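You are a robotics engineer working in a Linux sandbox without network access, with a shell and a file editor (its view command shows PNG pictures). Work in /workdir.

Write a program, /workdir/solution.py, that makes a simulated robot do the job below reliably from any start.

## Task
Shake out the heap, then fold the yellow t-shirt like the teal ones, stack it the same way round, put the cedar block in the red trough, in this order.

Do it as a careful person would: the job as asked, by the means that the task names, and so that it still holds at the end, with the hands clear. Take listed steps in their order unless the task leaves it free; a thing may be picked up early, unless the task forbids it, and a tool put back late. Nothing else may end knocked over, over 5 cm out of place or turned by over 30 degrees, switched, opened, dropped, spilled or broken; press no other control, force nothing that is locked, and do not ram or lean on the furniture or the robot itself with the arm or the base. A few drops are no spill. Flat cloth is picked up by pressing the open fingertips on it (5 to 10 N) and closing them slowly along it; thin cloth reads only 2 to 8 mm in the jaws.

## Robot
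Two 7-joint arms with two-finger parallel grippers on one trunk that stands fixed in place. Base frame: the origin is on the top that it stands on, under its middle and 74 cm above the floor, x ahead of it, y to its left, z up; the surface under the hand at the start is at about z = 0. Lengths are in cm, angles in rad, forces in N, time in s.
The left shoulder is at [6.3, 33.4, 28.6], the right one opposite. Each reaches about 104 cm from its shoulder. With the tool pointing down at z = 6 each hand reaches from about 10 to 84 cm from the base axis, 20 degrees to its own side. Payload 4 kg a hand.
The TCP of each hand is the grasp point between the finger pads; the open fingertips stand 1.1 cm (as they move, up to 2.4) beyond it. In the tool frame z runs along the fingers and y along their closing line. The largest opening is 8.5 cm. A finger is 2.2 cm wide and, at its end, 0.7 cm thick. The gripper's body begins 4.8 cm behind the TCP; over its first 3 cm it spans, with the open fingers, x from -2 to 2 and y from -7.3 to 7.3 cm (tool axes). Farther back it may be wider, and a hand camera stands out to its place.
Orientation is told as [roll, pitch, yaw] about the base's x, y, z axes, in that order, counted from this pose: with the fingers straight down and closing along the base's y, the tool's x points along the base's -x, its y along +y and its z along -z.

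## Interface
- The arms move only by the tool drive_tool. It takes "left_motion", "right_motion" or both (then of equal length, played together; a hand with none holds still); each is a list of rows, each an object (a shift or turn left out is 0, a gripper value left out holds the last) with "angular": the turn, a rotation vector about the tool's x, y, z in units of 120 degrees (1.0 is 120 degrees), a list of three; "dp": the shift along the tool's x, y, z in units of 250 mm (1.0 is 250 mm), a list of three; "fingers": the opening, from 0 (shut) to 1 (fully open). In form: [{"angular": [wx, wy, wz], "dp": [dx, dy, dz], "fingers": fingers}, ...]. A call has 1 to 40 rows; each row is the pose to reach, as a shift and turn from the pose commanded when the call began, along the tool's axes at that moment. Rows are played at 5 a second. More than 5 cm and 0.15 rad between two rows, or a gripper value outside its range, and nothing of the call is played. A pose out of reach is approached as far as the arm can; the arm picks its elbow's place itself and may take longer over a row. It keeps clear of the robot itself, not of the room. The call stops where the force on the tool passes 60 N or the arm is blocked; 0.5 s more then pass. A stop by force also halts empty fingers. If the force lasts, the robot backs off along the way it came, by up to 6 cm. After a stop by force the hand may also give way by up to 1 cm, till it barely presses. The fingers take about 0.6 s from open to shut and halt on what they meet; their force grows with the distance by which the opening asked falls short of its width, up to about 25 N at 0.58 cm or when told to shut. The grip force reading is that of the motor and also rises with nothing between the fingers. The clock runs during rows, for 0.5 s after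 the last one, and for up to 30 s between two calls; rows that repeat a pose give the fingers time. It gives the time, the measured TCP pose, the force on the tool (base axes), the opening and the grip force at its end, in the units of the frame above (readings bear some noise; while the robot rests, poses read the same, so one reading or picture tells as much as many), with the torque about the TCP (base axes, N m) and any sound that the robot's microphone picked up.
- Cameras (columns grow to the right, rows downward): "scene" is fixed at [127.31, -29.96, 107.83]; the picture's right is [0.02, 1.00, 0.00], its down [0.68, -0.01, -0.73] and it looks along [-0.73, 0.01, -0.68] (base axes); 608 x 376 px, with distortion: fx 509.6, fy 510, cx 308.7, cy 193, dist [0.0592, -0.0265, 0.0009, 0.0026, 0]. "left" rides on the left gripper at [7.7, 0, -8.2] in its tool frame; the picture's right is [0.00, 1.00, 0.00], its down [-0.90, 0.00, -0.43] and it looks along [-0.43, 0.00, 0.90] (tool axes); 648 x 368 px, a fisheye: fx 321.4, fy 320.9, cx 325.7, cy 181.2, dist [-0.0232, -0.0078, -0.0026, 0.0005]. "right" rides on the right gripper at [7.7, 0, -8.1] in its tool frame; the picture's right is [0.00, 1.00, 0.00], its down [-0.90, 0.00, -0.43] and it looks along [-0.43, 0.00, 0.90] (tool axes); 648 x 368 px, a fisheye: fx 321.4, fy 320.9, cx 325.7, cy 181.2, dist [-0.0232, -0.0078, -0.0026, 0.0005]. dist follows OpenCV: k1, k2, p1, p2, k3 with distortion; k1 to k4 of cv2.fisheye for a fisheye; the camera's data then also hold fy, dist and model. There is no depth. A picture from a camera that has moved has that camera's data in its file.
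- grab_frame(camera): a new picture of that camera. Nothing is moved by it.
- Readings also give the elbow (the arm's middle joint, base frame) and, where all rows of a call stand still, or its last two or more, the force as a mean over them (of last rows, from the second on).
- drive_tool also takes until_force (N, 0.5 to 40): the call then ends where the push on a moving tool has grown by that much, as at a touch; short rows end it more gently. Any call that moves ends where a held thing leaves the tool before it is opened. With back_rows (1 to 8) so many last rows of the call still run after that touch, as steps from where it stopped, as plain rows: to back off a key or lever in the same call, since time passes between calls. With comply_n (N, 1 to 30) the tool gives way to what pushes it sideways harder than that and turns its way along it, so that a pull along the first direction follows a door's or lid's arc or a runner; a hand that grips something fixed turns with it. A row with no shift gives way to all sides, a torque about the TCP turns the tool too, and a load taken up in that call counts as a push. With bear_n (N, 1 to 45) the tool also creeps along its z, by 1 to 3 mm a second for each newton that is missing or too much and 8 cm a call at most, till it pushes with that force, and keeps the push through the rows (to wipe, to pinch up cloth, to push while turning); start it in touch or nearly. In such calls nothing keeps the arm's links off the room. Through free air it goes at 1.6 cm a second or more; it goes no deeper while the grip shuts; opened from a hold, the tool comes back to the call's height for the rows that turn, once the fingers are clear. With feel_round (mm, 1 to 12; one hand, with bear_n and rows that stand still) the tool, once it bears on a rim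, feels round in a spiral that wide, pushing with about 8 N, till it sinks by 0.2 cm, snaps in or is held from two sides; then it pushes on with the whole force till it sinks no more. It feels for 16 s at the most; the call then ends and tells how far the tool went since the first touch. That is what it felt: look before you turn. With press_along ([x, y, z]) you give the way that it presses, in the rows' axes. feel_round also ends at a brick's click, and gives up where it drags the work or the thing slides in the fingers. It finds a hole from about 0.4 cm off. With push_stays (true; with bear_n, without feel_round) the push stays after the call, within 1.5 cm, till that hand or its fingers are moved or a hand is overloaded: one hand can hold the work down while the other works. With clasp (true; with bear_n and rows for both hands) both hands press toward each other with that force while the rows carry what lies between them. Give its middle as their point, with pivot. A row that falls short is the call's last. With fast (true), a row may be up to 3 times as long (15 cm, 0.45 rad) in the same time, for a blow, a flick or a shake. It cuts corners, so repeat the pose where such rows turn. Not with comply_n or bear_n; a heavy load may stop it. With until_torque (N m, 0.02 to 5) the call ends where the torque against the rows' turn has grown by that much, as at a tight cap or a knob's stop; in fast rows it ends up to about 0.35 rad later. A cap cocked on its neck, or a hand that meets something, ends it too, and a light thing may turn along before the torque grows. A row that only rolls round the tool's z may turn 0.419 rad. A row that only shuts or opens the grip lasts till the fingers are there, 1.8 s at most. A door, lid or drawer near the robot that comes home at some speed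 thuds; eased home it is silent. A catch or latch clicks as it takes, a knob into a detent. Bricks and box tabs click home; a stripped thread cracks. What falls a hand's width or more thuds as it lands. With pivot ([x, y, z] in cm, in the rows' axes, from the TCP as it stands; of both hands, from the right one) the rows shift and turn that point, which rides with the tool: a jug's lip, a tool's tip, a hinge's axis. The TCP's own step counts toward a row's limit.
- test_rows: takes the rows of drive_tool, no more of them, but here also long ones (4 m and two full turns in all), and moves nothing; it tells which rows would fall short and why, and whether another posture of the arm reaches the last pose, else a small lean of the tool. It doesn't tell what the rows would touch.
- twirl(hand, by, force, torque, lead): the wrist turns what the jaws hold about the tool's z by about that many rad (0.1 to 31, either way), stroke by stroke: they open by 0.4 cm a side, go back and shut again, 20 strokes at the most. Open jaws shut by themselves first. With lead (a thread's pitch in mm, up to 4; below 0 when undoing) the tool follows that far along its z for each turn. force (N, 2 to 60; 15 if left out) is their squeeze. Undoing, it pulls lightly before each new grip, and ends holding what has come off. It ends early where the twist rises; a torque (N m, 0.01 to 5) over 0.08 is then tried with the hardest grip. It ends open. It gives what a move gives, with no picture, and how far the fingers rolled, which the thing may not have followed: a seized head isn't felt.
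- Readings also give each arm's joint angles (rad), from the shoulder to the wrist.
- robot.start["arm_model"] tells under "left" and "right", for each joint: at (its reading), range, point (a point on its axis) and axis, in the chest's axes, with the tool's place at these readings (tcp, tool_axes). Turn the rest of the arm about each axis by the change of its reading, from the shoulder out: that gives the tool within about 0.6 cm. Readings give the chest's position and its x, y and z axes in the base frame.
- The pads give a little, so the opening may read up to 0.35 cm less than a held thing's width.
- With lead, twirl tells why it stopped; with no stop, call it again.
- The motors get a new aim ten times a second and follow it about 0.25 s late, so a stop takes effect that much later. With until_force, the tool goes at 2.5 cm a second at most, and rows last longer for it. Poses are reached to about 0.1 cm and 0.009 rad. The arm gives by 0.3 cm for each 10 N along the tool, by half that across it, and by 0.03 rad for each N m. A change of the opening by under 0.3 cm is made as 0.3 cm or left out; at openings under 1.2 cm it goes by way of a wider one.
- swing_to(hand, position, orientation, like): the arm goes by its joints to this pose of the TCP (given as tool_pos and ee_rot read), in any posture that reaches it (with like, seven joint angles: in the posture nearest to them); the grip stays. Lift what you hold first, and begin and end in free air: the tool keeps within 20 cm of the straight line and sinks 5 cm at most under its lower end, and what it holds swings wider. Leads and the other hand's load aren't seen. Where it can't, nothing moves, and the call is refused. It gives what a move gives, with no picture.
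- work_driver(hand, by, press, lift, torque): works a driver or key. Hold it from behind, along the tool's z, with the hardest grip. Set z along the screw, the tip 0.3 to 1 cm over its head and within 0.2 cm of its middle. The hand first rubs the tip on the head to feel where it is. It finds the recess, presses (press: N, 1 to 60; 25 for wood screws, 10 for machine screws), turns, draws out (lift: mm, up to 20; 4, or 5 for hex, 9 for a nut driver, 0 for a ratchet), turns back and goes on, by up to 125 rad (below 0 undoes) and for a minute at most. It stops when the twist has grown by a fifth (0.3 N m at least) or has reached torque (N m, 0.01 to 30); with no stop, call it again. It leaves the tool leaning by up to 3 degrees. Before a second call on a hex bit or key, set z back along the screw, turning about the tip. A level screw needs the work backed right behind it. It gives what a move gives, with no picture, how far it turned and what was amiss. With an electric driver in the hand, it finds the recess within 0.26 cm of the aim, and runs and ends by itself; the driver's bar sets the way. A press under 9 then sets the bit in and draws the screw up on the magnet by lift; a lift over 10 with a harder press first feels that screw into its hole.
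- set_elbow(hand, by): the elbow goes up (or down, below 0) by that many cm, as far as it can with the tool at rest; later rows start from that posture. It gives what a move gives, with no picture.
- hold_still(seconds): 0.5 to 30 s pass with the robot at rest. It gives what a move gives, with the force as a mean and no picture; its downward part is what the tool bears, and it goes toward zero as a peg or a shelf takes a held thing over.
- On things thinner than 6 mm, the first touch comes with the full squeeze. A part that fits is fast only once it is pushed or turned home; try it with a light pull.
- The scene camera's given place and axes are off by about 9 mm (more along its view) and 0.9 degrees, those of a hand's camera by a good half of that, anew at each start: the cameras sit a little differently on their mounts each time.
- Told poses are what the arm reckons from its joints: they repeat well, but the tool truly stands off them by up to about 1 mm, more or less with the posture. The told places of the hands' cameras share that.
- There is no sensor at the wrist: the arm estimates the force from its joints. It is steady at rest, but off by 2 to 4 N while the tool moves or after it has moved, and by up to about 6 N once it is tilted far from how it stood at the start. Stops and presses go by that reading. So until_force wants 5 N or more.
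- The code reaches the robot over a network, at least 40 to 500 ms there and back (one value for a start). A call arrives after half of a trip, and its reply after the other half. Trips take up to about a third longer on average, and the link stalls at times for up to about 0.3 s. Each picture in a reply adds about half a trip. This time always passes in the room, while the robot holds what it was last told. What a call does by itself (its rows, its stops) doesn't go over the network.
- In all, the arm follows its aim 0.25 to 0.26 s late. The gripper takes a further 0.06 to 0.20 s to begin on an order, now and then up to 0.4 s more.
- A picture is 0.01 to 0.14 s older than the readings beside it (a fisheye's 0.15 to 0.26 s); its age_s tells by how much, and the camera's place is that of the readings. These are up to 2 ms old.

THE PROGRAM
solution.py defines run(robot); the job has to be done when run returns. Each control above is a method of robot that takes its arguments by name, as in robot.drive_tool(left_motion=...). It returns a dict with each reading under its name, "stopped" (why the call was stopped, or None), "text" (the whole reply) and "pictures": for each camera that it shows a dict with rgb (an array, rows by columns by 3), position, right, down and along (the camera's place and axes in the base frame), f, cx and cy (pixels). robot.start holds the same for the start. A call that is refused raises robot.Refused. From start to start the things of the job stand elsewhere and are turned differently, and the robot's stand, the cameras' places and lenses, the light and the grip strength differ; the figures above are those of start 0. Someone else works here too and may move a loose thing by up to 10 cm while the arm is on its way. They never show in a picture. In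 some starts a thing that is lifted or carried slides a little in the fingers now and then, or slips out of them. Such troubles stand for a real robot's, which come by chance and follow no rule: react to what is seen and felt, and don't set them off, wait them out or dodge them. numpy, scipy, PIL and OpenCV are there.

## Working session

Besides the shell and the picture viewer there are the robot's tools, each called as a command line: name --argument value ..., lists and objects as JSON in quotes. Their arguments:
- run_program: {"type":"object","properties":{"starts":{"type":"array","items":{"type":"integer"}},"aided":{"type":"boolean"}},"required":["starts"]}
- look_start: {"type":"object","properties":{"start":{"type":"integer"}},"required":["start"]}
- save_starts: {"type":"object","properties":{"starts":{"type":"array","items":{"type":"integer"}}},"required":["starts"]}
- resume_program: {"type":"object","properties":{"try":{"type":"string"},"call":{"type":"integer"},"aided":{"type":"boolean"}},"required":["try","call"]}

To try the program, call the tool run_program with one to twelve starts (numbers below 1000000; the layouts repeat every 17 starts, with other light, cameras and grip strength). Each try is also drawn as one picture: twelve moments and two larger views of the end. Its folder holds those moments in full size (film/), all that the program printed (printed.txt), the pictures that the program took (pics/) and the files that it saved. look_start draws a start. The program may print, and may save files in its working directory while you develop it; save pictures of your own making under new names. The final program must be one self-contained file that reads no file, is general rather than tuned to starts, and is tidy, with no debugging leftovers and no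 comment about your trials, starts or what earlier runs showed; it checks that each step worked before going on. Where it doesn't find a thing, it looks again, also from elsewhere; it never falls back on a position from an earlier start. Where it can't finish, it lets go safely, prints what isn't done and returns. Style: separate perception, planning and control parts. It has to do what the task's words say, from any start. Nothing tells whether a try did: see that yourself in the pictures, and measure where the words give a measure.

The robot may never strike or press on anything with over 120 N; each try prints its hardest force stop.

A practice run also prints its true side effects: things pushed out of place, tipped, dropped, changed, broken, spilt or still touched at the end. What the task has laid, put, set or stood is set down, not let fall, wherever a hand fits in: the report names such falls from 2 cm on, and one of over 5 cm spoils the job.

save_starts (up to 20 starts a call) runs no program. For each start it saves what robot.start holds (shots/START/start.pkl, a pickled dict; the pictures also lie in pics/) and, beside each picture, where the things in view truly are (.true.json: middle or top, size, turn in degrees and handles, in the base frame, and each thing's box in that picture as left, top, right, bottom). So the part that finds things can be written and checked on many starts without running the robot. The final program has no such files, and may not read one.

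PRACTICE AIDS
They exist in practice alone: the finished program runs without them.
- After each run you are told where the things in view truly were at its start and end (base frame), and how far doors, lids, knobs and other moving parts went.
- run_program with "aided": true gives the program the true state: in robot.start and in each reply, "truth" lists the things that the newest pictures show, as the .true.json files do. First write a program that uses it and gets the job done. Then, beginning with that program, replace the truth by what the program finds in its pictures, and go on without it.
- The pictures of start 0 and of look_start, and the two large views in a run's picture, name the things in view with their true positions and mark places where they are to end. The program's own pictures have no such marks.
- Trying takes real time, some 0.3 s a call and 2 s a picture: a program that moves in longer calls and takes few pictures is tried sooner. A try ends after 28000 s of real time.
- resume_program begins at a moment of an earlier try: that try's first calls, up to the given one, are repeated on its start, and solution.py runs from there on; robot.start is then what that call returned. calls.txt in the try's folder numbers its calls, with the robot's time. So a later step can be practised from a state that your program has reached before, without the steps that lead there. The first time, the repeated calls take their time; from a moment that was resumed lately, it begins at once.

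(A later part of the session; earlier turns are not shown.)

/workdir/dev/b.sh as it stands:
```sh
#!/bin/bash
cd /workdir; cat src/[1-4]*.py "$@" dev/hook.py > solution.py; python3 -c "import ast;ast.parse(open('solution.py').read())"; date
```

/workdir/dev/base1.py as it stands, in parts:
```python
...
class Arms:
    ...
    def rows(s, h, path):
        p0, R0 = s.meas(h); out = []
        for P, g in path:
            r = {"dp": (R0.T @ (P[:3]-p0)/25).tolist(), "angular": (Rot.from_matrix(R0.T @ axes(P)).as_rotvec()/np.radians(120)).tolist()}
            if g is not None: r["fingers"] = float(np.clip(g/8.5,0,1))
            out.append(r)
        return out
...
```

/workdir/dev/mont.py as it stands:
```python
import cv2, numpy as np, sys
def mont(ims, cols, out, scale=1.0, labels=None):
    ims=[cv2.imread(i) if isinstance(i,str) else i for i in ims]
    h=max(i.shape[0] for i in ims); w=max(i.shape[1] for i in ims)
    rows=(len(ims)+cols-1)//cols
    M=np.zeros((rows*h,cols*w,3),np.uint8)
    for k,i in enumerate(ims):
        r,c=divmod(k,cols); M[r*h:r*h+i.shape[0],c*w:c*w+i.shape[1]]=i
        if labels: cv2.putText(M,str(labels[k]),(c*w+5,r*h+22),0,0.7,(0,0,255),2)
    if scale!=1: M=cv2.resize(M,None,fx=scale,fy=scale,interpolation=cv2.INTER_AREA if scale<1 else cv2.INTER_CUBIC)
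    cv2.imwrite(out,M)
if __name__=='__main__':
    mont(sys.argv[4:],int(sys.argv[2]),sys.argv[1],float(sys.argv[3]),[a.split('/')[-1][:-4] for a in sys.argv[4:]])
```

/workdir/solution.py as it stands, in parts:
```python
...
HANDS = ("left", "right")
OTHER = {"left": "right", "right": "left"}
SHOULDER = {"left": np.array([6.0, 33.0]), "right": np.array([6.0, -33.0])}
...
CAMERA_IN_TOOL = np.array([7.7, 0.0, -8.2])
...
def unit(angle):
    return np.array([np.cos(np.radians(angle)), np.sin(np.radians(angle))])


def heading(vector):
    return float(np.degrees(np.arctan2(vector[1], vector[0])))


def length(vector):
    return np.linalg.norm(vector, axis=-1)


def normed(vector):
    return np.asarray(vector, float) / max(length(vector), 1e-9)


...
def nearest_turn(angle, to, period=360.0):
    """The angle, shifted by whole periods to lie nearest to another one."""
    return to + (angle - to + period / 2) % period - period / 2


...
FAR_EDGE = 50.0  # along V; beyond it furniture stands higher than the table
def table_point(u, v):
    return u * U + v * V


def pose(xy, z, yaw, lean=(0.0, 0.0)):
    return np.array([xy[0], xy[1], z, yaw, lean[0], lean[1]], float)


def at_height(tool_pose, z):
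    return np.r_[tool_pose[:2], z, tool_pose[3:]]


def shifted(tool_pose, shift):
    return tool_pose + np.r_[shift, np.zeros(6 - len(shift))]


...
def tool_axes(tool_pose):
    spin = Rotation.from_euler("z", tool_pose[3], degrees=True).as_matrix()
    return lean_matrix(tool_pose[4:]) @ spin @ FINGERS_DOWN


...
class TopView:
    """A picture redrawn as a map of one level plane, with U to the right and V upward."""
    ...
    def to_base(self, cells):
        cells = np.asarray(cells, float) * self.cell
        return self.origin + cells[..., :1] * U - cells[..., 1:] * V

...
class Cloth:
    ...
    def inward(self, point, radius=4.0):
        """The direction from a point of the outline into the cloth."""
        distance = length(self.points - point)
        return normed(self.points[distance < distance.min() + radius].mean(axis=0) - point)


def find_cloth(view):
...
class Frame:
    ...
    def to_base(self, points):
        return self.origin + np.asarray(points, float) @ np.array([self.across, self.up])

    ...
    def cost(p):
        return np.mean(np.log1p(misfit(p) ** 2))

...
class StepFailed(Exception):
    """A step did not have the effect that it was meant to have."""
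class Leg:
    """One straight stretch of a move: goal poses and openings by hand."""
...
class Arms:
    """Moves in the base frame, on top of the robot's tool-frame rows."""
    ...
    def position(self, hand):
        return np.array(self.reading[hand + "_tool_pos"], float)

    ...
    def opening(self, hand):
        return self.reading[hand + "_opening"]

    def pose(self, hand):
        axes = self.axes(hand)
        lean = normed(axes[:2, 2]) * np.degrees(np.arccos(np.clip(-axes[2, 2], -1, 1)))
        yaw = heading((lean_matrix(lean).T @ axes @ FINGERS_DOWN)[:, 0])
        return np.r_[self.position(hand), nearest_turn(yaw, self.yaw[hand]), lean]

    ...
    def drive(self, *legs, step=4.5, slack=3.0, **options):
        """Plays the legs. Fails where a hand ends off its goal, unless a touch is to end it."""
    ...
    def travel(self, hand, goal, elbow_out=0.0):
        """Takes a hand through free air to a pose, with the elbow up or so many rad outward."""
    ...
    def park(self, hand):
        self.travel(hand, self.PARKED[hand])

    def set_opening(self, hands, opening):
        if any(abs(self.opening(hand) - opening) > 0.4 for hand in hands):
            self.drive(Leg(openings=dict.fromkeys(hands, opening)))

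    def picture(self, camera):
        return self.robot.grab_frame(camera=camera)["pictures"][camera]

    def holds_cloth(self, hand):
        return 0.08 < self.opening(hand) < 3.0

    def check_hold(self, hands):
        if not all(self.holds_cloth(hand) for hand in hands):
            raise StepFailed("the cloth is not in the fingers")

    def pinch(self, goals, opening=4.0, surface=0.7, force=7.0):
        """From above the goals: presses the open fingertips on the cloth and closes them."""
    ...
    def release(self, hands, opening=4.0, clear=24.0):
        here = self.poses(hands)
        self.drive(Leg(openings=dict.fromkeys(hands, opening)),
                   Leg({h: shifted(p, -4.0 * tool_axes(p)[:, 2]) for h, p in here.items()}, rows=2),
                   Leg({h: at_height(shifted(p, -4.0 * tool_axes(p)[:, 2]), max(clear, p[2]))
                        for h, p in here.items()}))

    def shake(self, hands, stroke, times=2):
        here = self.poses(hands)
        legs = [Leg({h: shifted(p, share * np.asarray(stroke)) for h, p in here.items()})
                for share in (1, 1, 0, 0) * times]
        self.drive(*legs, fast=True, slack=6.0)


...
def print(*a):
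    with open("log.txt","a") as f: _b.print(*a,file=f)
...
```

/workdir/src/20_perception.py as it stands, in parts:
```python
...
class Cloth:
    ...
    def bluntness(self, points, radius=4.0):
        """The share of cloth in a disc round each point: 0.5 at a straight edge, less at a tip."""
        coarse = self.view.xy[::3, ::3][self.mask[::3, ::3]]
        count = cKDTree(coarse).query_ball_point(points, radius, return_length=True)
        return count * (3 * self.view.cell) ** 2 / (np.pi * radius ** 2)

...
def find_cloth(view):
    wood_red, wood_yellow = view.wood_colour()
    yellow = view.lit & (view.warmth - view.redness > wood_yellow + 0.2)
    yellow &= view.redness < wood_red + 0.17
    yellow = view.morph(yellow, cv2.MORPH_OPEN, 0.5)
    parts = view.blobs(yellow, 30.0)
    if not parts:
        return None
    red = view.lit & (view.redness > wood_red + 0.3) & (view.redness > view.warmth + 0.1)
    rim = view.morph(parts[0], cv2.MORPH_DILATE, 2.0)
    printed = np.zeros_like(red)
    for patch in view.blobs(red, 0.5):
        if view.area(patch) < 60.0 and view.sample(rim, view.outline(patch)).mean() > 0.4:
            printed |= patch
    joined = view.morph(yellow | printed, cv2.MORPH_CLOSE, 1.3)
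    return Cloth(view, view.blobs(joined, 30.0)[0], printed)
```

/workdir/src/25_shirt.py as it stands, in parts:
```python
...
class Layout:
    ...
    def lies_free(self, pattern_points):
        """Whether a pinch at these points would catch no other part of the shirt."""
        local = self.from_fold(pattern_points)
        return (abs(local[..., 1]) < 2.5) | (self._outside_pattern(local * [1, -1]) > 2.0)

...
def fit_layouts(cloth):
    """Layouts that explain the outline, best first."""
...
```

View /workdir/dev/m0.png

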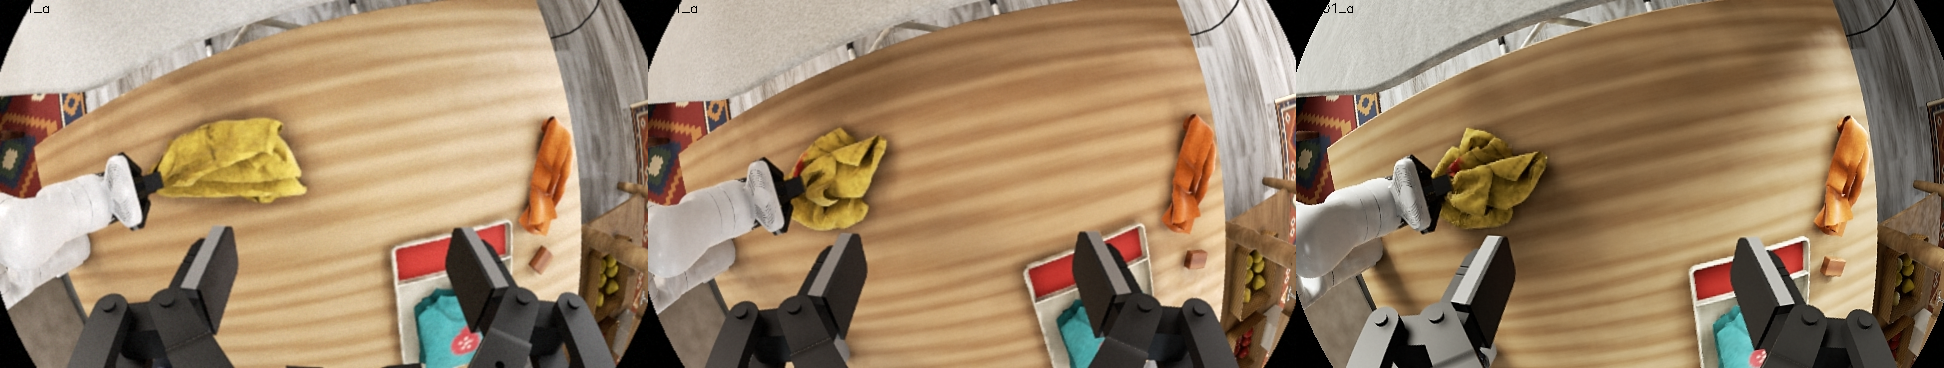

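```bash
cd /workdir && cat > src/30_reach.py <<'EOF'
# ======================================================================================
# Planning
# ======================================================================================

UPPER_ARM, FOREARM, HAND_LENGTH, SHOULDER_HEIGHT = 42.1, 31.4, 31.0, 28.6
HAND_SPHERES = np.array([(0, 0, -1, 3), (0, 4.5, -6.5, 2.8), (0, -4.5, -6.5, 2.8), (8.5, 3, -10, 3),
                         (8.5, -3, -10, 3), (0, 0, -12, 4.8), (0, 0, -18, 4.8), (0, 0, -25, 4.8),
                         (0, 0, -31, 5.5)], float)
POSTS = (((0.0, 0.0), 7.0, 10.0), ((0.0, 0.0), 3.5, 200.0),
         (SHOULDER["left"], 7.0, 36.0), (SHOULDER["right"], 7.0, 36.0))


def easy_yaw(hand, xy):
    """The yaw at which the last joint stands in the middle of its range."""
    return heading(np.asarray(xy[:2]) - SHOULDER[hand]) + 180.0


def in_reach(hand, tool_pose):
    fingers = tool_axes(tool_pose)[:, 2]
    wrist = tool_pose[:3] - HAND_LENGTH * fingers - np.r_[SHOULDER[hand], SHOULDER_HEIGHT]
    span = length(wrist)
    if not 25.0 < span < 72.0 or abs(tool_pose[3] - heading(wrist) - 180.0) > 165.0:
        return False
    rise = np.arcsin(wrist[2] / span) - np.arccos(
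        (FOREARM ** 2 + span ** 2 - UPPER_ARM ** 2) / (2 * FOREARM * span))
    forearm = np.r_[normed(wrist[:2]) * np.cos(rise), np.sin(rise)]
    return forearm @ fingers > np.cos(np.radians(111.0))


def leaned_to_reach(hand, tool_pose):
    """The pose with as little outward lean as the arm needs to get there."""
    outward = normed(tool_pose[:2] - SHOULDER[hand])
    for lean in range(0, 46, 3):
        leaned = shifted(tool_pose, np.r_[0, 0, 0, 0, lean * outward])
        if in_reach(hand, leaned):
            return leaned
    return tool_pose


def hand_spheres(tool_pose):
    return tool_pose[:3] + HAND_SPHERES[:, :3] @ tool_axes(tool_pose).T, HAND_SPHERES[:, 3]


def has_room(tool_pose):
    centres, radii = hand_spheres(tool_pose)
    lowest = centres[:, 2] - radii
    hits = (centres[:, :2] @ V + radii > FAR_EDGE) & (lowest < 17.0)
    for place, radius, height in POSTS:
        hits |= (length(centres[:, :2] - place) < radius + radii) & (lowest < height)
    return not hits.any()


def possible(hand, tool_pose):
    return in_reach(hand, tool_pose) and has_room(tool_pose)


def hands_apart(poses):
    (left, radii), (right, _) = (hand_spheres(poses[hand]) for hand in HANDS)
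    return (length(left[:, None] - right) - radii - radii[:, None]).min() > 2.0


def view_pose(target, height, yaw, lean=(0.0, 0.0)):
    """The tool pose that puts its camera above a target."""
    turned_only = pose((0, 0), 0, yaw, lean)
    return shifted(turned_only, np.r_[target, height] - tool_axes(turned_only) @ CAMERA_IN_TOOL)


class Grip:
    """A pinch just inside the cloth's edge, closing across that edge."""

    def __init__(self, edge_point, inward, depth):
        self.place, self.inward = edge_point + depth * inward, inward

    @classmethod
    def on(cls, cloth, edge_point, extra_depth=0.0):
        sharpness = max(0.5 - cloth.bluntness(edge_point), 0.0)
        return cls(edge_point, cloth.inward(edge_point), 0.9 + 2.4 * sharpness + extra_depth)

    def poses(self, hand):
        """The tool poses that a hand can pinch in, each with a cost."""
        easy = easy_yaw(hand, self.place)
        square = nearest_turn(heading(self.inward) + 90.0, easy, 180.0)
        options = [(abs(skew) * 4.0, pose(self.place, 2.5, square + half + skew))
                   for half in (0, -180, 180) for skew in (0, -20, 20, -40, 40, -65, 65)]
        return [(cost + abs(p[3] - easy), p) for cost, p in options if possible(hand, p)]


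class Bar:
    """Two hands that move as if a bar joined them; its heading runs from right to left."""

    def __init__(self, poses):
        self.first = poses
        between = poses["left"][:2] - poses["right"][:2]
        self.heading, self.span = nearest_turn(heading(between), 90.0), length(between)
        self.middle = poses["right"][:2] + between / 2

    def poses(self, middle, z, bar_heading, span=None, lean=(0.0, 0.0)):
        half = unit(bar_heading) * (span or self.span) / 2
        return {hand: leaned_to_reach(hand, pose(
            middle + side * half, z, self.first[hand][3] + bar_heading - self.heading, lean))
            for hand, side in zip(HANDS, (1, -1))}


def plan_pair(grips, later=lambda poses: []):
    """Poses for two hands on two grips, such that the poses that follow are possible too."""
    options = []
    for left, right in (grips, grips[::-1]):
        crossing = abs(nearest_turn(heading(left.place - right.place), 90.0) - 90.0)
        if crossing < 95.0:
            options += [(crossing + a + b, {"left": p, "right": q})
                        for a, p in left.poses("left") for b, q in right.poses("right")]
    for _, poses in sorted(options, key=lambda option: option[0]):
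        if hands_apart(poses) and all(hands_apart(then) and all(possible(h, then[h]) for h in HANDS)
                                      for then in later(poses)):
            return poses
    return None


class Runway:
    """A line along which hanging cloth is drawn down onto the table."""

    def __init__(self, end, direction):
        self.end, self.direction = end, direction
        self.bar_heading = nearest_turn(heading(direction) + 90.0, 90.0, 180.0)

    def stations(self, drop):
        """Places and heights of the hands for cloth that hangs so far below them."""
        return [(self.end - (drop - 1.0) * self.direction, drop + 2.0),
                (self.end - 5.0 * self.direction, 6.0), (self.end, 3.0)]


EOF
cat > dev/f1.py <<'EOF'
ACROSS=Runway(table_point(26,39),V); BACK=Runway(table_point(22,6),-V)
HEM_WAY=Runway(table_point(43,22),U); COLLAR_WAY=Runway(table_point(9,22),-U)
SINGLE={"left":Runway(table_point(6,21),-U),"right":Runway(table_point(53,26),U)}
def mark(A,pts):
    with open(f"s{A.robot.n:02d}_{A.cam}_{A.robot.tag}.txt","a") as f:
        for p in pts: _b.print(*p[:2],file=f)
def survey(A,tag="",z=.8):
    A.park("left"); A.travel("right",view_pose(table_point(27,24),56,225,18*V)); A.set_opening(["right"],8.5)
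    A.robot.tag=tag; A.cam="right"
    return find_cloth(TopView(A.picture("right"),table_point(30,21),(42,34),z))
def hang_one(A,grip,hands=("right","left"),**kw):
    for h in hands:
        opts=grip.poses(h)
        if opts: break
    else: raise StepFailed("no hand")
    P=min(opts,key=lambda o:o[0])[1]; mark(A,[P])
    A.park(OTHER[h]); A.travel(h,at_height(P,20)); A.pinch({h:P},3.4,**kw)
    st=SINGLE[h].stations(48 if h=="right" else 42)
    ps=[leaned_to_reach(h,pose(xy,z,easy_yaw(h,xy))) for xy,z in st]
    A.drive(Leg({h:shifted(at_height(P,26),np.r_[normed(table_point(27,22)-P[:2])*6])}),Leg({h:ps[0]}))
    print("one",h,A.opening(h)); A.check_hold([h])
    A.shake([h],np.r_[10*SINGLE[h].direction,-2],3)
    A.robot.tag="hang"; A.picture("scene")
    A.drive(*[Leg({h:p}) for p in ps[1:]])
    A.release([h])
def plan_spread(grips,way,drop):
    return plan_pair(grips,lambda poses:[Bar(poses).poses(xy,z,way.bar_heading) for xy,z in way.stations(drop)[::2]])
def spread(A,T,way,drop,span=None,most=50,lean=0):
    mark(A,T.values())
    A.travel("right",at_height(T["right"],20)); A.travel("left",at_height(T["left"],20)); A.pinch(T,3.2)
    B=Bar(A.poses(HANDS)); c=table_point(26,22); H=drop+5; ang=way.bar_heading
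    A.drive(*[Leg(B.poses(B.middle+(c-B.middle)*t,12+(H-12)*t**.7,B.heading+(ang-B.heading)*t)) for t in np.linspace(0,1,5)])
    print("two",[A.opening(h) for h in HANDS],round(B.span,1)); A.check_hold(HANDS)
    if span is None:
        A.drive(Leg(B.poses(c,H,ang,most)),until_force=5,step=1)
        span=length(A.position("left")-A.position("right"))-1.6; print("stretched",round(span,1))
    A.drive(Leg(B.poses(c,H,ang,span)))
    A.shake(HANDS,np.r_[-9*way.direction,-3])
    A.check_hold(HANDS)
    st=way.stations(drop)
    A.drive(*[Leg(B.poses(xy,z,ang,span,-way.direction*l)) for (xy,z),l in zip(st,(0,lean,lean))])
    A.release(HANDS,3.2)
HOLDS={"shoulders":([(-11.5,35.2),(11.5,35.2)],0,COLLAR_WAY,36),"hem":([(-14.1,0),(14.1,0)],1,HEM_WAY,37),
       "side1":([(14.1,0),(22.2,29.8)],1,ACROSS,42),"side2":([(-14.1,0),(-22.2,29.8)],1,ACROSS,42),"sleeves":([(-22.2,29.8),(22.2,29.8)],1,ACROSS,34)}
def hold_plan(C,L,name,way=None):
    pts,corner,w,drop=HOLDS[name]; way=way or w
    if not L.lies_free(pts).all(): return None
    bl=C.bluntness(C.edge); grips=[]
    for q in L.to_base(pts):
        d=length(C.edge-q); k=(d+corner*14*bl).argmin()
        if d[k]>4.5: return None
        grips.append(Grip.on(C,C.edge[k]))
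    T=plan_spread(grips,way,drop)
    return T and (T,way,drop)
def recover(A):
    try:
        for h in HANDS:
            if A.holds_cloth(h) and A.position(h)[2]>10:
                p=A.pose(h); A.drive(Leg({h:pose(p[:2]+normed(table_point(26,22)-p[:2])*0,8,p[3])}),slack=20)
        A.release(HANDS)
    except StepFailed as e: print("recover",e)
def run(robot):
    A=Arms(robot); rng=np.random.default_rng(int(_os.getcwd().split("start")[-1]))
    C=find_cloth(TopView(robot.start["pictures"]["scene"],table_point(30,10),(45,36),3))
    A.travel("left",pose(C.centre+[11,3],30,180)); robot.tag="heap"; A.cam="left"
    C=find_cloth(TopView(A.picture("left"),C.centre,22,1.5))
    bl=C.bluntness(C.edge); ok=[k for k in np.argsort(bl) if normed(C.edge[k]-C.centre)@unit(10)>.3]
    g=next(g for g in (Grip.on(C,C.edge[k],.4) for k in ok) if g.poses("left"))
    try: hang_one(A,g,["left"])
    except StepFailed as e: print("FAIL",e); recover(A)
    last="hang"; tail=U; hangs=1; flat=0
    for it in range(9):
        try:
            C=survey(A,last); Ls=fit_layouts(C); cost=Ls[0].cost(C) if Ls else 9; bl=C.bluntness(C.edge)
            print("IT",it,last,"area",round(C.area),"cost",round(cost,2),"len",round(np.ptp(C.edge@U),1))
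            plan=None
            if cost<.5 and C.area>560:
                order=["shoulders","hem","side1","side2","sleeves"]; ways={}
                if C.area>980:
                    flat+=1
                    if flat>3: break
                    if last!="hem": order=["hem"]+order
                    if C.print_place is not None and last in("hem","shoulders"):
                        order=sorted(["side1","side2"],key=lambda n:Ls[0].to_base(HOLDS[n][0]).sum(0)@V)[:1]+order
                for name in order:
                    plan=name!=last and hold_plan(C,Ls[0],name)
                    if plan: break
            if plan:
                last=name; hangs=0; tail=-plan[1].direction; spread(A,*plan,most={"shoulders":30,"hem":34}.get(name,48),lean=20*(plan[1] is not ACROSS)); continue
            ends=[(C.edge@d-10*bl).argmax() for d in (tail,-tail)]
            if last=="hang" and (hangs>=3 or hangs>=2 and np.ptp(C.edge@U)>42):
                T=plan_spread([Grip.on(C,C.edge[k],.3) for k in ends],ACROSS,34)
                if T: last="spread"; hangs=0; tail=-V; spread(A,T,ACROSS,34); continue
            last="hang"; hangs+=1; tail=-U
            hang_one(A,Grip.on(C,C.edge[ends[0]],.3))
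        except StepFailed as e: print("FAIL",e); last="fail"; recover(A)
    else: survey(A,last)
EOF
dev/b.sh dev/f1.py; cat > dev/t1.py <<'EOF'
import sys,pickle,glob
exec(open('/workdir/solution.py').read().split('# ---- development hook')[0])
for h,d in (("right",48),("left",42)):
    for xy,z in SINGLE[h].stations(d):
        p=leaned_to_reach(h,pose(xy,z,easy_yaw(h,xy))); print(h,np.round(p),possible(h,p))
for f in ['005_start6/s06_right_it2','006_start6/s02_right_faceup']:
    C=find_cloth(TopView(pickle.load(open(f'/workdir/runs/{f}.pkl','rb'))['cam'],table_point(30,21),(42,34),.8)); L=fit_layouts(C)[0]
    for n in HOLDS:
        p=hold_plan(C,L,n); print(n,p and [np.round(v[:4]) for v in p[0].values()])
for k in range(20):
    s=pickle.load(open(glob.glob('/workdir/shots/*/start.pkl')[k],'rb'))
    C=find_cloth(TopView(s["pictures"]["scene"],table_point(30,10),(45,36),3)); print(np.round(C.centre),end='')
for name,way,drop,span in (("sh",COLLAR_WAY,36,23),("hem",HEM_WAY,37,26),("side",ACROSS,42,30),("diag",ACROSS,34,46),("back",BACK,42,30)):
    c=table_point(26,22)
    B=Bar({h:pose(c+sg*unit(way.bar_heading)*span/2,2,easy_yaw(h,c)) for h,sg in zip(HANDS,(1,-1))})
    print(name,[[(int(possible(h,p)),round(length(p[4:]))) for h,p in B.poses(xy,z,way.bar_heading).items()] for xy,z in [(c,drop+5)]+way.stations(drop)])
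EOF
python3 dev/t1.py
```

```text
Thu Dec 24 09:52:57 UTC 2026
right [ 23.  14.  50. 251.   3.   8.] True
right [ 52. -16.   6. 201.   0.   0.] True
right [ 56. -19.   3. 196.   0.   0.] True
left [ 48. -18.  44. 129.  13. -16.] True
left [ 23.   7.   6. 123.   0.   0.] True
left [ 19.  11.   3. 120.   0.   0.] True
shoulders None
hem [array([22.,  6.,  2., 89.]), array([ 40., -13.,   2., 196.])]
side1 [array([62., -3.,  2., 55.]), array([ 40., -13.,   2., 241.])]
side2 [array([34., 25.,  2., 65.]), array([22.,  6.,  2., 89.])]
sleeves None
shoulders [array([ 19.,  -1.,   2., 106.]), array([ 34., -17.,   2., 200.])]
hem None
side1 None
side2 None
sleeves None
[ 11. -18.][ 33. -51.][ 35. -49.][ 35. -46.][ 38. -48.][ 35. -47.][ 35. -50.][ 33. -52.][ 34. -47.][ 12. -19.][ 13. -20.][ 12. -16.][ 31. -46.][ 31. -50.][  9. -17.][  9. -16.][ 35. -54.][ 12. -17.][ 34. -46.][ 31. -49.]sh [[(1, 0), (1, 0)], [(1, 9), (1, 0)], [(1, 0), (1, 0)], [(1, 0), (1, 0)]]
hem [[(1, 0), (1, 0)], [(1, 0), (1, 0)], [(1, 0), (1, 0)], [(1, 0), (1, 0)]]
side [[(1, 0), (1, 0)], [(1, 0), (1, 0)], [(1, 0), (1, 0)], [(1, 0), (0, 0)]]
diag [[(1, 0), (1, 0)], [(0, 0), (1, 0)], [(0, 0), (1, 0)], [(1, 0), (0, 0)]]
back [[(1, 0), (1, 0)], [(1, 0), (1, 21)], [(0, 0), (1, 0)], [(0, 0), (1, 0)]]
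```

```bash
cd /workdir && python3 - <<'EOF'
p='/workdir/src/20_perception.py'; s=open(p).read()
s=s.replace("    yellow &= view.redness < wood_red + 0.17\n","    yellow &= (view.redness < wood_red + 0.17) & (view.redness > wood_red - 0.35)\n")
open(p,'w').write(s)
p='/workdir/dev/f1.py'; s=open(p).read()
s=s.replace("ACROSS=Runway(table_point(26,39),V); BACK=Runway(table_point(22,6),-V)","ACROSS=Runway(table_point(30,38),V); SIDE_WAY=BACK=Runway(table_point(25,39),V)")
s=s.replace("1,ACROSS,42","1,SIDE_WAY,42").replace("lean=20*(plan[1] is not ACROSS)","lean=20*(name in('hem','shoulders'))")
open(p,'w').write(s)
EOF
dev/b.sh dev/f1.py; python3 dev/t1.py | tail -5
```

```text
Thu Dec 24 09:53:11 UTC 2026
[ 11. -18.][  9. -20.][ 12. -16.][ 11. -17.][ 13. -19.][  9. -20.][ 10. -19.][  9. -20.][ 11. -16.][ 12. -19.][ 13. -20.][ 12. -16.][  6. -17.][ 10. -18.][  9. -17.][  9. -16.][ 12. -19.][ 12. -17.][ 10. -18.][  8. -19.]sh [[(1, 0), (1, 0)], [(1, 9), (1, 0)], [(1, 0), (1, 0)], [(1, 0), (1, 0)]]
hem [[(1, 0), (1, 0)], [(1, 0), (1, 0)], [(1, 0), (1, 0)], [(1, 0), (1, 0)]]
side [[(1, 0), (1, 0)], [(1, 0), (1, 0)], [(1, 0), (1, 0)], [(1, 0), (1, 0)]]
diag [[(1, 0), (1, 0)], [(0, 0), (1, 0)], [(1, 0), (1, 0)], [(1, 0), (1, 0)]]
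back [[(1, 0), (1, 0)], [(1, 0), (1, 0)], [(1, 0), (1, 0)], [(1, 0), (0, 0)]]
```

run_program --starts '[0,1,2,3,4,5,6,7,8,9,10,11]' --aided true

```text
start 0: the program ran to its end; ended at 284 s after 97 calls; force stops 0; side effects: none; picture: runs/012_start0/film.png
truly, at the start (base frame, cm): yellow t-shirt middle [9.9, -18.3, 3.0], its own corners (two of the hem, then the upper outer ends) [[12.6, -13.1, 0.2], [17.9, -17.0, 0.2], [15.9, -23.7, 0.2], [6.3, -18.2, 0.1]], the middle of its top edge [13.7, -21.8, 3.8], 21% lying open; cedar block middle [54.4, -55.9, 1.2], turned 173.0 degrees; red trough top [46.8, -35.9, 0.4], turned -50.0 degrees; folded teal t-shirt middle [34.6, -46.7, 3.4], turned -49.0 degrees; folded teal t-shirt middle [34.6, -46.0, 1.4], turned -51.0 degrees; drawer tray middle [37.6, -43.7, 0.9], turned -50.0 degrees; orange napkin middle [69.7, -45.9, 1.8], its own corners [[69.0, -43.9, 0.1], [78.8, -40.4, 0.1], [62.8, -51.3, 4.0], [59.1, -54.5, 0.1]], 22% lying open
truly, at the end (base frame, cm): yellow t-shirt middle [31.1, -2.0, 0.6], its own corners (two of the hem, then the upper outer ends) [[54.3, -6.5, 0.2], [36.5, -24.6, 1.3], [14.2, -6.8, 0.1], [38.3, 15.9, 0.1]], the middle of its top edge [18.8, 9.8, 0.2], 89% lying open; cedar block middle [54.4, -55.9, 1.2], turned 173.0 degrees; red trough top [46.8, -35.9, 0.4], turned -50.0 degrees

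start 1: the program ran to its end; ended at 351 s after 126 calls; force stops 1, the hardest at 60 N; side effects: none; picture: runs/012_start1/film.png
truly, at the start (base frame, cm): yellow t-shirt middle [11.1, -18.0, 3.5], its own corners (two of the hem, then the upper outer ends) [[15.8, -10.2, 1.5], [9.0, -15.2, 0.2], [1.0, -17.8, 0.1], [20.2, -21.5, 0.4]], the middle of its top edge [7.9, -26.9, 0.4], 22% lying open; cedar block middle [55.5, -59.1, 1.2], turned 116.0 degrees; red trough top [44.3, -35.5, 0.4], turned -42.0 degrees; folded teal t-shirt middle [33.6, -48.0, 3.4], turned -41.0 degrees; folded teal t-shirt middle [33.6, -47.1, 1.4], turned -43.0 degrees; drawer tray middle [36.2, -44.5, 0.9], turned -42.0 degrees; orange napkin middle [69.7, -45.9, 1.8], its own corners [[69.0, -43.9, 0.1], [78.8, -40.4, 0.1], [62.8, -51.3, 4.0], [59.1, -54.5, 0.1]], 22% lying open
truly, at the end (base frame, cm): yellow t-shirt middle [47.5, -1.9, 1.7], its own corners (two of the hem, then the upper outer ends) [[34.5, 19.1, 0.2], [37.9, -1.6, 2.5], [56.5, -8.9, 2.7], [33.3, -6.2, 3.3]], the middle of its top edge [54.1, -14.6, 0.2], 50% lying open; cedar block middle [55.5, -59.1, 1.2], turned 116.0 degrees; red trough top [41.1, 0.1, 0.4], turned -36.0 degrees

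start 2: the program ran to its end; ended at 294 s after 98 calls; force stops 0; side effects: none; picture: runs/012_start2/film.png
truly, at the start (base frame, cm): yellow t-shirt middle [9.9, -18.3, 3.0], its own corners (two of the hem, then the upper outer ends) [[12.6, -13.1, 0.2], [17.9, -17.0, 0.2], [15.9, -23.7, 0.2], [6.3, -18.2, 0.1]], the middle of its top edge [13.7, -21.8, 3.8], 21% lying open; cedar block middle [48.9, -64.8, 1.2], turned 130.0 degrees; red trough top [46.2, -36.3, 0.4], turned -49.0 degrees; folded teal t-shirt middle [34.1, -47.4, 3.4], turned -48.0 degrees; folded teal t-shirt middle [34.2, -46.7, 1.4], turned -50.0 degrees; drawer tray middle [37.1, -44.3, 0.9], turned -49.0 degrees; orange napkin middle [69.7, -45.9, 1.8], its own corners [[69.0, -43.9, 0.1], [78.8, -40.4, 0.1], [62.8, -51.3, 4.0], [59.1, -54.5, 0.1]], 22% lying open
truly, at the end (base frame, cm): yellow t-shirt middle [33.7, -0.5, 0.5], its own corners (two of the hem, then the upper outer ends) [[36.0, -23.8, 0.2], [55.9, -5.5, 1.7], [37.0, 15.2, 0.1], [16.4, -5.6, 0.1]], the middle of its top edge [22.2, 12.7, 0.2], 90% lying open; cedar block middle [48.9, -64.8, 1.2], turned 130.0 degrees; red trough top [46.2, -36.3, 0.4], turned -49.0 degrees

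start 3: the program ran to its end; ended at 350 s after 126 calls; force stops 0; side effects: none; picture: runs/012_start3/film.png
truly, at the start (base frame, cm): yellow t-shirt middle [9.9, -18.3, 3.0], its own corners (two of the hem, then the upper outer ends) [[12.6, -13.1, 0.2], [17.9, -17.0, 0.2], [15.9, -23.7, 0.2], [6.3, -18.2, 0.1]], the middle of its top edge [13.7, -21.8, 3.8], 21% lying open; cedar block middle [54.1, -59.8, 1.2], turned 126.0 degrees; red trough top [43.7, -36.4, 0.4], turned -43.0 degrees; folded teal t-shirt middle [32.8, -48.7, 3.4], turned -42.0 degrees; folded teal t-shirt middle [32.9, -47.9, 1.4], turned -44.0 degrees; drawer tray middle [35.5, -45.3, 0.9], turned -43.0 degrees; creased napkin middle [81.8, 16.8, 14.0], its own corners [[101.6, 16.4, 14.0], [83.7, 35.4, 14.0], [64.0, 17.6, 14.2], [81.8, -1.3, 14.0]], 100% lying open; ironing board middle [74.3, 24.7, -30.1], turned 135.0 degrees; orange napkin middle [69.7, -45.9, 1.8], its own corners [[69.0, -43.9, 0.1], [78.8, -40.4, 0.1], [62.8, -51.3, 4.0], [59.1, -54.5, 0.1]], 22% lying open
truly, at the end (base frame, cm): yellow t-shirt middle [34.1, -0.2, 0.5], its own corners (two of the hem, then the upper outer ends) [[36.4, -24.5, 1.3], [55.4, -5.1, 1.2], [37.8, 14.0, 0.1], [13.5, -6.7, 0.1]], the middle of its top edge [23.5, 13.5, 0.2], 91% lying open; cedar block middle [54.1, -59.8, 1.2], turned 126.0 degrees; red trough top [44.1, -37.3, 0.4], turned -44.0 degrees

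start 4: the program ran to its end; ended at 316 s after 98 calls; force stops 0; side effects: none; picture: runs/012_start4/film.png
truly, at the start (base frame, cm): yellow t-shirt middle [9.9, -18.3, 3.0], its own corners (two of the hem, then the upper outer ends) [[12.6, -13.1, 0.2], [17.9, -17.0, 0.2], [15.9, -23.7, 0.2], [6.3, -18.2, 0.1]], the middle of its top edge [13.7, -21.8, 3.8], 21% lying open; cedar block middle [53.6, -62.2, 1.2], turned 120.0 degrees; red trough top [43.8, -36.0, 0.4], turned -38.0 degrees; folded teal t-shirt middle [34.1, -49.1, 3.4], turned -37.0 degrees; folded teal t-shirt middle [33.8, -48.1, 1.4], turned -39.0 degrees; drawer tray middle [36.4, -45.5, 0.9], turned -38.0 degrees; orange napkin middle [69.7, -45.9, 1.8], its own corners [[69.0, -43.9, 0.1], [78.8, -40.4, 0.1], [62.8, -51.3, 4.0], [59.1, -54.5, 0.1]], 22% lying open
truly, at the end (base frame, cm): yellow t-shirt middle [33.6, -0.4, 0.5], its own corners (two of the hem, then the upper outer ends) [[36.5, -25.0, 0.8], [56.0, -5.3, 1.1], [36.3, 13.9, 0.1], [15.4, -5.6, 0.1]], the middle of its top edge [22.6, 12.9, 0.2], 90% lying open; cedar block middle [53.6, -62.2, 1.2], turned 120.0 degrees; red trough top [44.4, -37.0, 0.4], turned -39.0 degrees

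start 5: the program ran to its end; ended at 299 s after 97 calls; force stops 0; side effects: none; picture: runs/012_start5/film.png
truly, at the start (base frame, cm): yellow t-shirt middle [9.9, -18.3, 3.0], its own corners (two of the hem, then the upper outer ends) [[12.6, -13.1, 0.2], [17.9, -17.0, 0.2], [15.9, -23.7, 0.2], [6.3, -18.2, 0.1]], the middle of its top edge [13.7, -21.8, 3.8], 21% lying open; cedar block middle [48.4, -62.6, 1.2], turned 120.0 degrees; red trough top [45.6, -39.9, 0.4], turned -47.0 degrees; folded teal t-shirt middle [33.8, -51.2, 3.4], turned -46.0 degrees; folded teal t-shirt middle [33.9, -50.5, 1.4], turned -49.0 degrees; drawer tray middle [36.7, -48.0, 0.9], turned -47.0 degrees; creased napkin middle [81.8, 16.8, 14.0], its own corners [[101.6, 16.4, 14.0], [83.7, 35.4, 14.0], [64.0, 17.6, 14.2], [81.8, -1.3, 14.0]], 100% lying open; ironing board middle [74.3, 24.7, -30.1], turned 135.0 degrees; orange napkin middle [69.7, -45.9, 1.8], its own corners [[69.0, -43.9, 0.1], [78.8, -40.4, 0.1], [62.8, -51.3, 4.0], [59.1, -54.5, 0.1]], 22% lying open
truly, at the end (base frame, cm): yellow t-shirt middle [34.9, -0.7, 0.5], its own corners (two of the hem, then the upper outer ends) [[36.9, -24.7, 1.0], [56.0, -6.2, 1.8], [37.9, 12.9, 0.1], [18.2, -7.2, 0.1]], the middle of its top edge [24.0, 12.6, 0.2], 89% lying open; cedar block middle [48.4, -62.6, 1.2], turned 120.0 degrees; red trough top [45.6, -39.9, 0.4], turned -47.0 degrees

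start 6: the program ran to its end; ended at 367 s after 130 calls; force stops 0; side effects: none; picture: runs/012_start6/film.png
truly, at the start (base frame, cm): yellow t-shirt middle [11.1, -18.0, 3.5], its own corners (two of the hem, then the upper outer ends) [[15.8, -10.2, 1.5], [9.0, -15.2, 0.2], [1.0, -17.8, 0.1], [20.2, -21.5, 0.4]], the middle of its top edge [7.9, -26.9, 0.4], 22% lying open; cedar block middle [52.7, -61.9, 1.2], turned 128.0 degrees; red trough top [45.0, -35.8, 0.4], turned -41.0 degrees; folded teal t-shirt middle [34.5, -48.4, 3.4], turned -40.0 degrees; folded teal t-shirt middle [34.4, -47.5, 1.4], turned -42.0 degrees; drawer tray middle [37.1, -44.9, 0.9], turned -41.0 degrees; orange napkin middle [69.7, -45.9, 1.8], its own corners [[69.0, -43.9, 0.1], [78.8, -40.4, 0.1], [62.8, -51.3, 4.0], [59.1, -54.5, 0.1]], 22% lying open
truly, at the end (base frame, cm): yellow t-shirt middle [33.3, -1.3, 0.4], its own corners (two of the hem, then the upper outer ends) [[37.0, -25.5, 1.2], [56.6, -6.1, 1.2], [36.7, 15.4, 0.1], [10.9, -8.4, 1.1]], the middle of its top edge [21.5, 11.6, 0.2], 96% lying open; cedar block middle [52.7, -61.9, 1.2], turned 128.0 degrees; red trough top [45.2, -36.4, 0.4], turned -41.0 degrees

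start 7: the program ran to its end; ended at 306 s after 97 calls; force stops 0; side effects: none; picture: runs/012_start7/film.png
truly, at the start (base frame, cm): yellow t-shirt middle [11.1, -18.0, 3.5], its own corners (two of the hem, then the upper outer ends) [[15.8, -10.2, 1.5], [9.0, -15.2, 0.2], [1.0, -17.8, 0.1], [20.2, -21.5, 0.4]], the middle of its top edge [7.9, -26.9, 0.4], 22% lying open; cedar block middle [56.2, -59.7, 1.2], turned 103.0 degrees; red trough top [45.3, -37.7, 0.4], turned -47.0 degrees; folded teal t-shirt middle [33.5, -49.0, 3.4], turned -46.0 degrees; folded teal t-shirt middle [33.5, -48.3, 1.4], turned -49.0 degrees; drawer tray middle [36.4, -45.8, 0.9], turned -47.0 degrees
truly, at the end (base frame, cm): yellow t-shirt middle [31.6, -1.6, 0.5], its own corners (two of the hem, then the upper outer ends) [[55.1, -5.5, 0.2], [36.1, -24.8, 0.4], [15.3, -5.7, 0.1], [37.8, 17.0, 0.1]], the middle of its top edge [18.9, 9.8, 0.2], 93% lying open; cedar block middle [56.2, -59.7, 1.2], turned 103.0 degrees; red trough top [45.2, -37.7, 0.4], turned -47.0 degrees

start 8: the program ran to its end; ended at 321 s after 122 calls; force stops 0; side effects: none; picture: runs/012_start8/film.png
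truly, at the start (base frame, cm): yellow t-shirt middle [11.1, -18.0, 3.5], its own corners (two of the hem, then the upper outer ends) [[15.8, -10.2, 1.5], [9.0, -15.2, 0.2], [1.0, -17.8, 0.1], [20.2, -21.5, 0.4]], the middle of its top edge [7.9, -26.9, 0.4], 22% lying open; cedar block middle [48.7, -59.4, 1.2], turned 110.0 degrees; red trough top [45.5, -36.9, 0.4], turned -42.0 degrees; folded teal t-shirt middle [34.8, -49.3, 3.4], turned -41.0 degrees; folded teal t-shirt middle [34.7, -48.5, 1.4], turned -43.0 degrees; drawer tray middle [37.4, -45.9, 0.9], turned -42.0 degrees; orange napkin middle [69.7, -45.9, 1.8], its own corners [[69.0, -43.9, 0.1], [78.8, -40.4, 0.1], [62.8, -51.3, 4.0], [59.1, -54.5, 0.1]], 22% lying open
truly, at the end (base frame, cm): yellow t-shirt middle [40.5, 6.2, 2.9], its own corners (two of the hem, then the upper outer ends) [[43.9, 4.7, 6.6], [42.7, -2.0, 0.5], [39.3, -1.2, 0.8], [35.8, 9.9, 0.9]], the middle of its top edge [44.1, 7.3, 0.1], 17% lying open; cedar block middle [48.7, -59.4, 1.2], turned 110.0 degrees; red trough top [45.4, -36.8, 0.4], turned -42.0 degrees

start 9: the program ran to its end; ended at 349 s after 125 calls; force stops 0; side effects: none; picture: runs/012_start9/film.png
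truly, at the start (base frame, cm): yellow t-shirt middle [9.9, -18.3, 3.0], its own corners (two of the hem, then the upper outer ends) [[12.6, -13.1, 0.2], [17.9, -17.0, 0.2], [15.9, -23.7, 0.2], [6.3, -18.2, 0.1]], the middle of its top edge [13.7, -21.8, 3.8], 21% lying open; cedar block middle [51.1, -63.8, 1.2], turned 111.0 degrees; red trough top [47.0, -36.4, 0.4], turned -44.0 degrees; folded teal t-shirt middle [35.9, -48.5, 3.4], turned -43.0 degrees; folded teal t-shirt middle [36.0, -47.7, 1.4], turned -45.0 degrees; drawer tray middle [38.6, -45.2, 0.9], turned -44.0 degrees; orange napkin middle [69.7, -45.9, 1.8], its own corners [[69.0, -43.9, 0.1], [78.8, -40.4, 0.1], [62.8, -51.3, 4.0], [59.1, -54.5, 0.1]], 22% lying open
truly, at the end (base frame, cm): yellow t-shirt middle [33.1, -3.1, 0.5], its own corners (two of the hem, then the upper outer ends) [[39.3, -24.9, 1.2], [56.7, -6.3, 1.4], [40.7, 18.0, 1.1], [19.0, -8.0, 0.1]], the middle of its top edge [20.2, 8.0, 0.2], 87% lying open; cedar block middle [51.1, -63.8, 1.2], turned 111.0 degrees; red trough top [47.0, -36.4, 0.4], turned -44.0 degrees

start 10: the program ran to its end; ended at 324 s after 120 calls; force stops 0; side effects: none; picture: runs/012_start10/film.png
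truly, at the start (base frame, cm): yellow t-shirt middle [11.1, -18.0, 3.5], its own corners (two of the hem, then the upper outer ends) [[15.8, -10.2, 1.5], [9.0, -15.2, 0.2], [1.0, -17.8, 0.1], [20.2, -21.5, 0.4]], the middle of its top edge [7.9, -26.9, 0.4], 22% lying open; cedar block middle [53.1, -55.7, 1.2], turned 109.0 degrees; red trough top [44.4, -38.7, 0.4], turned -49.0 degrees; folded teal t-shirt middle [32.3, -49.8, 3.4], turned -47.0 degrees; folded teal t-shirt middle [32.4, -49.1, 1.4], turned -50.0 degrees; drawer tray middle [35.3, -46.7, 0.9], turned -49.0 degrees; orange napkin middle [69.7, -45.9, 1.8], its own corners [[69.0, -43.9, 0.1], [78.8, -40.4, 0.1], [62.8, -51.3, 4.0], [59.1, -54.5, 0.1]], 22% lying open
truly, at the end (base frame, cm): yellow t-shirt middle [44.8, -5.0, 1.9], its own corners (two of the hem, then the upper outer ends) [[49.0, -19.8, 0.2], [41.3, -11.1, 0.5], [34.5, 5.4, 0.6], [43.4, -5.4, 0.1]], the middle of its top edge [44.8, -0.4, 0.5], 35% lying open; cedar block middle [53.1, -55.7, 1.2], turned 109.0 degrees; red trough top [44.4, -38.6, 0.4], turned -49.0 degrees

start 11: the program ran to its end; ended at 376 s after 133 calls; force stops 0; side effects: none; picture: runs/012_start11/film.png
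truly, at the start (base frame, cm): yellow t-shirt middle [11.1, -18.0, 3.5], its own corners (two of the hem, then the upper outer ends) [[15.8, -10.2, 1.5], [9.0, -15.2, 0.2], [1.0, -17.8, 0.1], [20.2, -21.5, 0.4]], the middle of its top edge [7.9, -26.9, 0.4], 22% lying open; cedar block middle [55.2, -58.7, 1.2], turned 122.0 degrees; red trough top [46.6, -37.5, 0.4], turned -45.0 degrees; folded teal t-shirt middle [35.2, -49.3, 3.4], turned -44.0 degrees; folded teal t-shirt middle [35.2, -48.5, 1.4], turned -47.0 degrees; drawer tray middle [37.9, -46.0, 0.9], turned -45.0 degrees; orange napkin middle [69.7, -45.9, 1.8], its own corners [[69.0, -43.9, 0.1], [78.8, -40.4, 0.1], [62.8, -51.3, 4.0], [59.1, -54.5, 0.1]], 22% lying open
truly, at the end (base frame, cm): yellow t-shirt middle [42.5, 6.9, 2.9], its own corners (two of the hem, then the upper outer ends) [[44.7, 5.3, 9.0], [41.6, -1.9, 0.2], [50.7, 1.7, 0.7], [34.7, 9.8, 0.1]], the middle of its top edge [47.1, 10.3, 1.3], 19% lying open; cedar block middle [55.2, -58.7, 1.2], turned 122.0 degrees; red trough top [46.6, -37.5, 0.4], turned -45.0 degrees
```

```bash
cd /workdir && cat > dev/rows.sh <<'EOF'
#!/bin/bash
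# rows.sh cols scale glob dirs...
c=$1; s=$2; g=$3; shift 3; L=()
for d in "$@"; do n=0; for f in $(ls $d/$g | head -${H:-99} | tail -$c); do L+=($f); n=$((n+1)); done; while [ $n -lt $c ]; do L+=(-); n=$((n+1)); done; done
python3 /workdir/dev/o.py $c $s "${L[@]}"
EOF
chmod +x dev/rows.sh; for k in 0 1 2 3 4 5 6 7 8 9 10 11; do echo -n "$k: "; grep -E "^(IT|FAIL|CRASH|stret)" runs/012_start$k/log.txt | sed -E 's/IT [0-9] //; s/ area//; s/ cost//; s/ len.*//; s/stretched/D/' | tr '\n' '|'; grep -o " w[0-9]*" runs/012_start$k/log.txt | tail -1; done; FIT=1 dev/rows.sh 10 0.47 's*right*.pkl' runs/012_start{1,8,10,11,3,6}
```

```text
0: hang 448 1.04|hang 520 0.74|D 46.4|spread 814 0.13|D 22.6|FAIL a hand fell short of its goal|fail 1063 0.18|D 23.5|FAIL a hand fell short of its goal|fail 1034 0.28|D 27.9|FAIL a hand fell short of its goal|fail 1054 0.24|D 26.1|FAIL a hand fell short of its goal|fail 1072 0.18| w1197
1: hang 486 0.75|hang 499 0.67|hang 464 0.94|D 42.0|spread 792 0.31|D 24.2|FAIL a hand fell short of its goal|fail 1076 0.21|D 26.2|FAIL a hand fell short of its goal|fail 948 0.55|hang 468 0.95|hang 412 1.26|hang 491 0.66|D 42.6| w1606
2: hang 447 1.0|hang 559 0.58|D 44.4|spread 789 0.14|D 25.5|FAIL a hand fell short of its goal|fail 1079 0.19|D 26.8|FAIL a hand fell short of its goal|fail 1105 0.13|D 26.1|FAIL a hand fell short of its goal|fail 1117 0.11|D 25.3|FAIL a hand fell short of its goal|fail 1123 0.11| w1093
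3: hang 427 1.01|hang 614 0.48|D 45.0|sleeves 847 0.11|FAIL the cloth is not in the fingers|fail 214 9|hang 474 0.95|hang 543 0.73|hang 550 0.47|D 47.6|spread 818 0.1|D 23.3|FAIL a hand fell short of its goal|fail 1065 0.22|D 25.9|FAIL a hand fell short of its goal| w1528
4: hang 397 1.03|hang 497 0.85|D 43.6|spread 827 0.13|D 23.7|FAIL a hand fell short of its goal|fail 1091 0.21|D 27.3|FAIL a hand fell short of its goal|fail 1114 0.07|D 26.4|FAIL a hand fell short of its goal|fail 1138 0.1|D 26.9|FAIL a hand fell short of its goal|fail 1143 0.1| w1260
5: hang 370 1.25|hang 541 0.69|D 46.6|spread 807 0.09|D 23.8|FAIL a hand fell short of its goal|fail 1109 0.12|D 22.9|FAIL a hand fell short of its goal|fail 1075 0.2|D 25.2|FAIL a hand fell short of its goal|fail 1128 0.14|D 26.0|FAIL a hand fell short of its goal|fail 1124 0.18| w1204
6: hang 427 0.96|hang 432 1.15|hang 441 0.99|D 40.4|spread 441 1.18|hang 465 0.99|hang 572 0.48|D 44.1|side2 878 0.08|D 25.8|FAIL a hand fell short of its goal|fail 981 0.24|D 21.0|FAIL a hand fell short of its goal|fail 1070 0.11|D 26.0|FAIL a hand fell short of its goal| w1563
7: hang 501 0.73|hang 570 0.55|D 46.6|spread 875 0.1|D 21.9|FAIL a hand fell short of its goal|fail 1117 0.1|D 23.8|FAIL a hand fell short of its goal|fail 1121 0.15|D 29.8|FAIL a hand fell short of its goal|fail 1129 0.1|D 27.3|FAIL a hand fell short of its goal|fail 1155 0.09| w1229
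8: hang 376 1.44|hang 498 0.74|hang 509 0.63|D 45.6|spread 453 1.35|hang 501 0.69|hang 500 0.66|hang 647 0.2|D 20.2|side1 1004 0.32|D 23.1|FAIL a hand fell short of its goal|fail 1077 0.23|FAIL the cloth is not in the fingers| w1469
9: hang 427 1.12|hang 483 0.89|hang 412 0.9|D 43.6|spread 654 0.24|D 21.4|FAIL a hand fell short of its goal|fail 862 0.75|hang 565 0.48|hang 498 0.82|hang 514 0.62|D 41.6|spread 857 0.08|D 22.5|FAIL a hand fell short of its goal| w1563
10: hang 369 1.59|hang 465 0.89|hang 498 0.66|D 40.7|spread 853 0.11|D 24.9|FAIL a hand fell short of its goal|fail 1043 0.1|D 23.5|FAIL a hand fell short of its goal|fail 1115 0.18|FAIL the cloth is not in the fingers|fail 250 3.6|FAIL stopped in row 4 (right hand): the held thing left the tool; the commanded pose is now the measured one|fail 256 3.46|hang 431 1.13| w1430
11: hang 409 1.15|hang 540 0.44|hang 505 0.85|D 39.9|spread 469 0.84|hang 576 0.36|D 36.6|side1 899 0.2|D 25.1|FAIL a hand fell short of its goal|fail 1036 0.19|D 22.9|FAIL a hand fell short of its goal|fail 1103 0.11|D 27.1|FAIL a hand fell short of its goal|fail 1136 0.12|D 27.1|FAIL the cloth is not in the fingers| w1553
```

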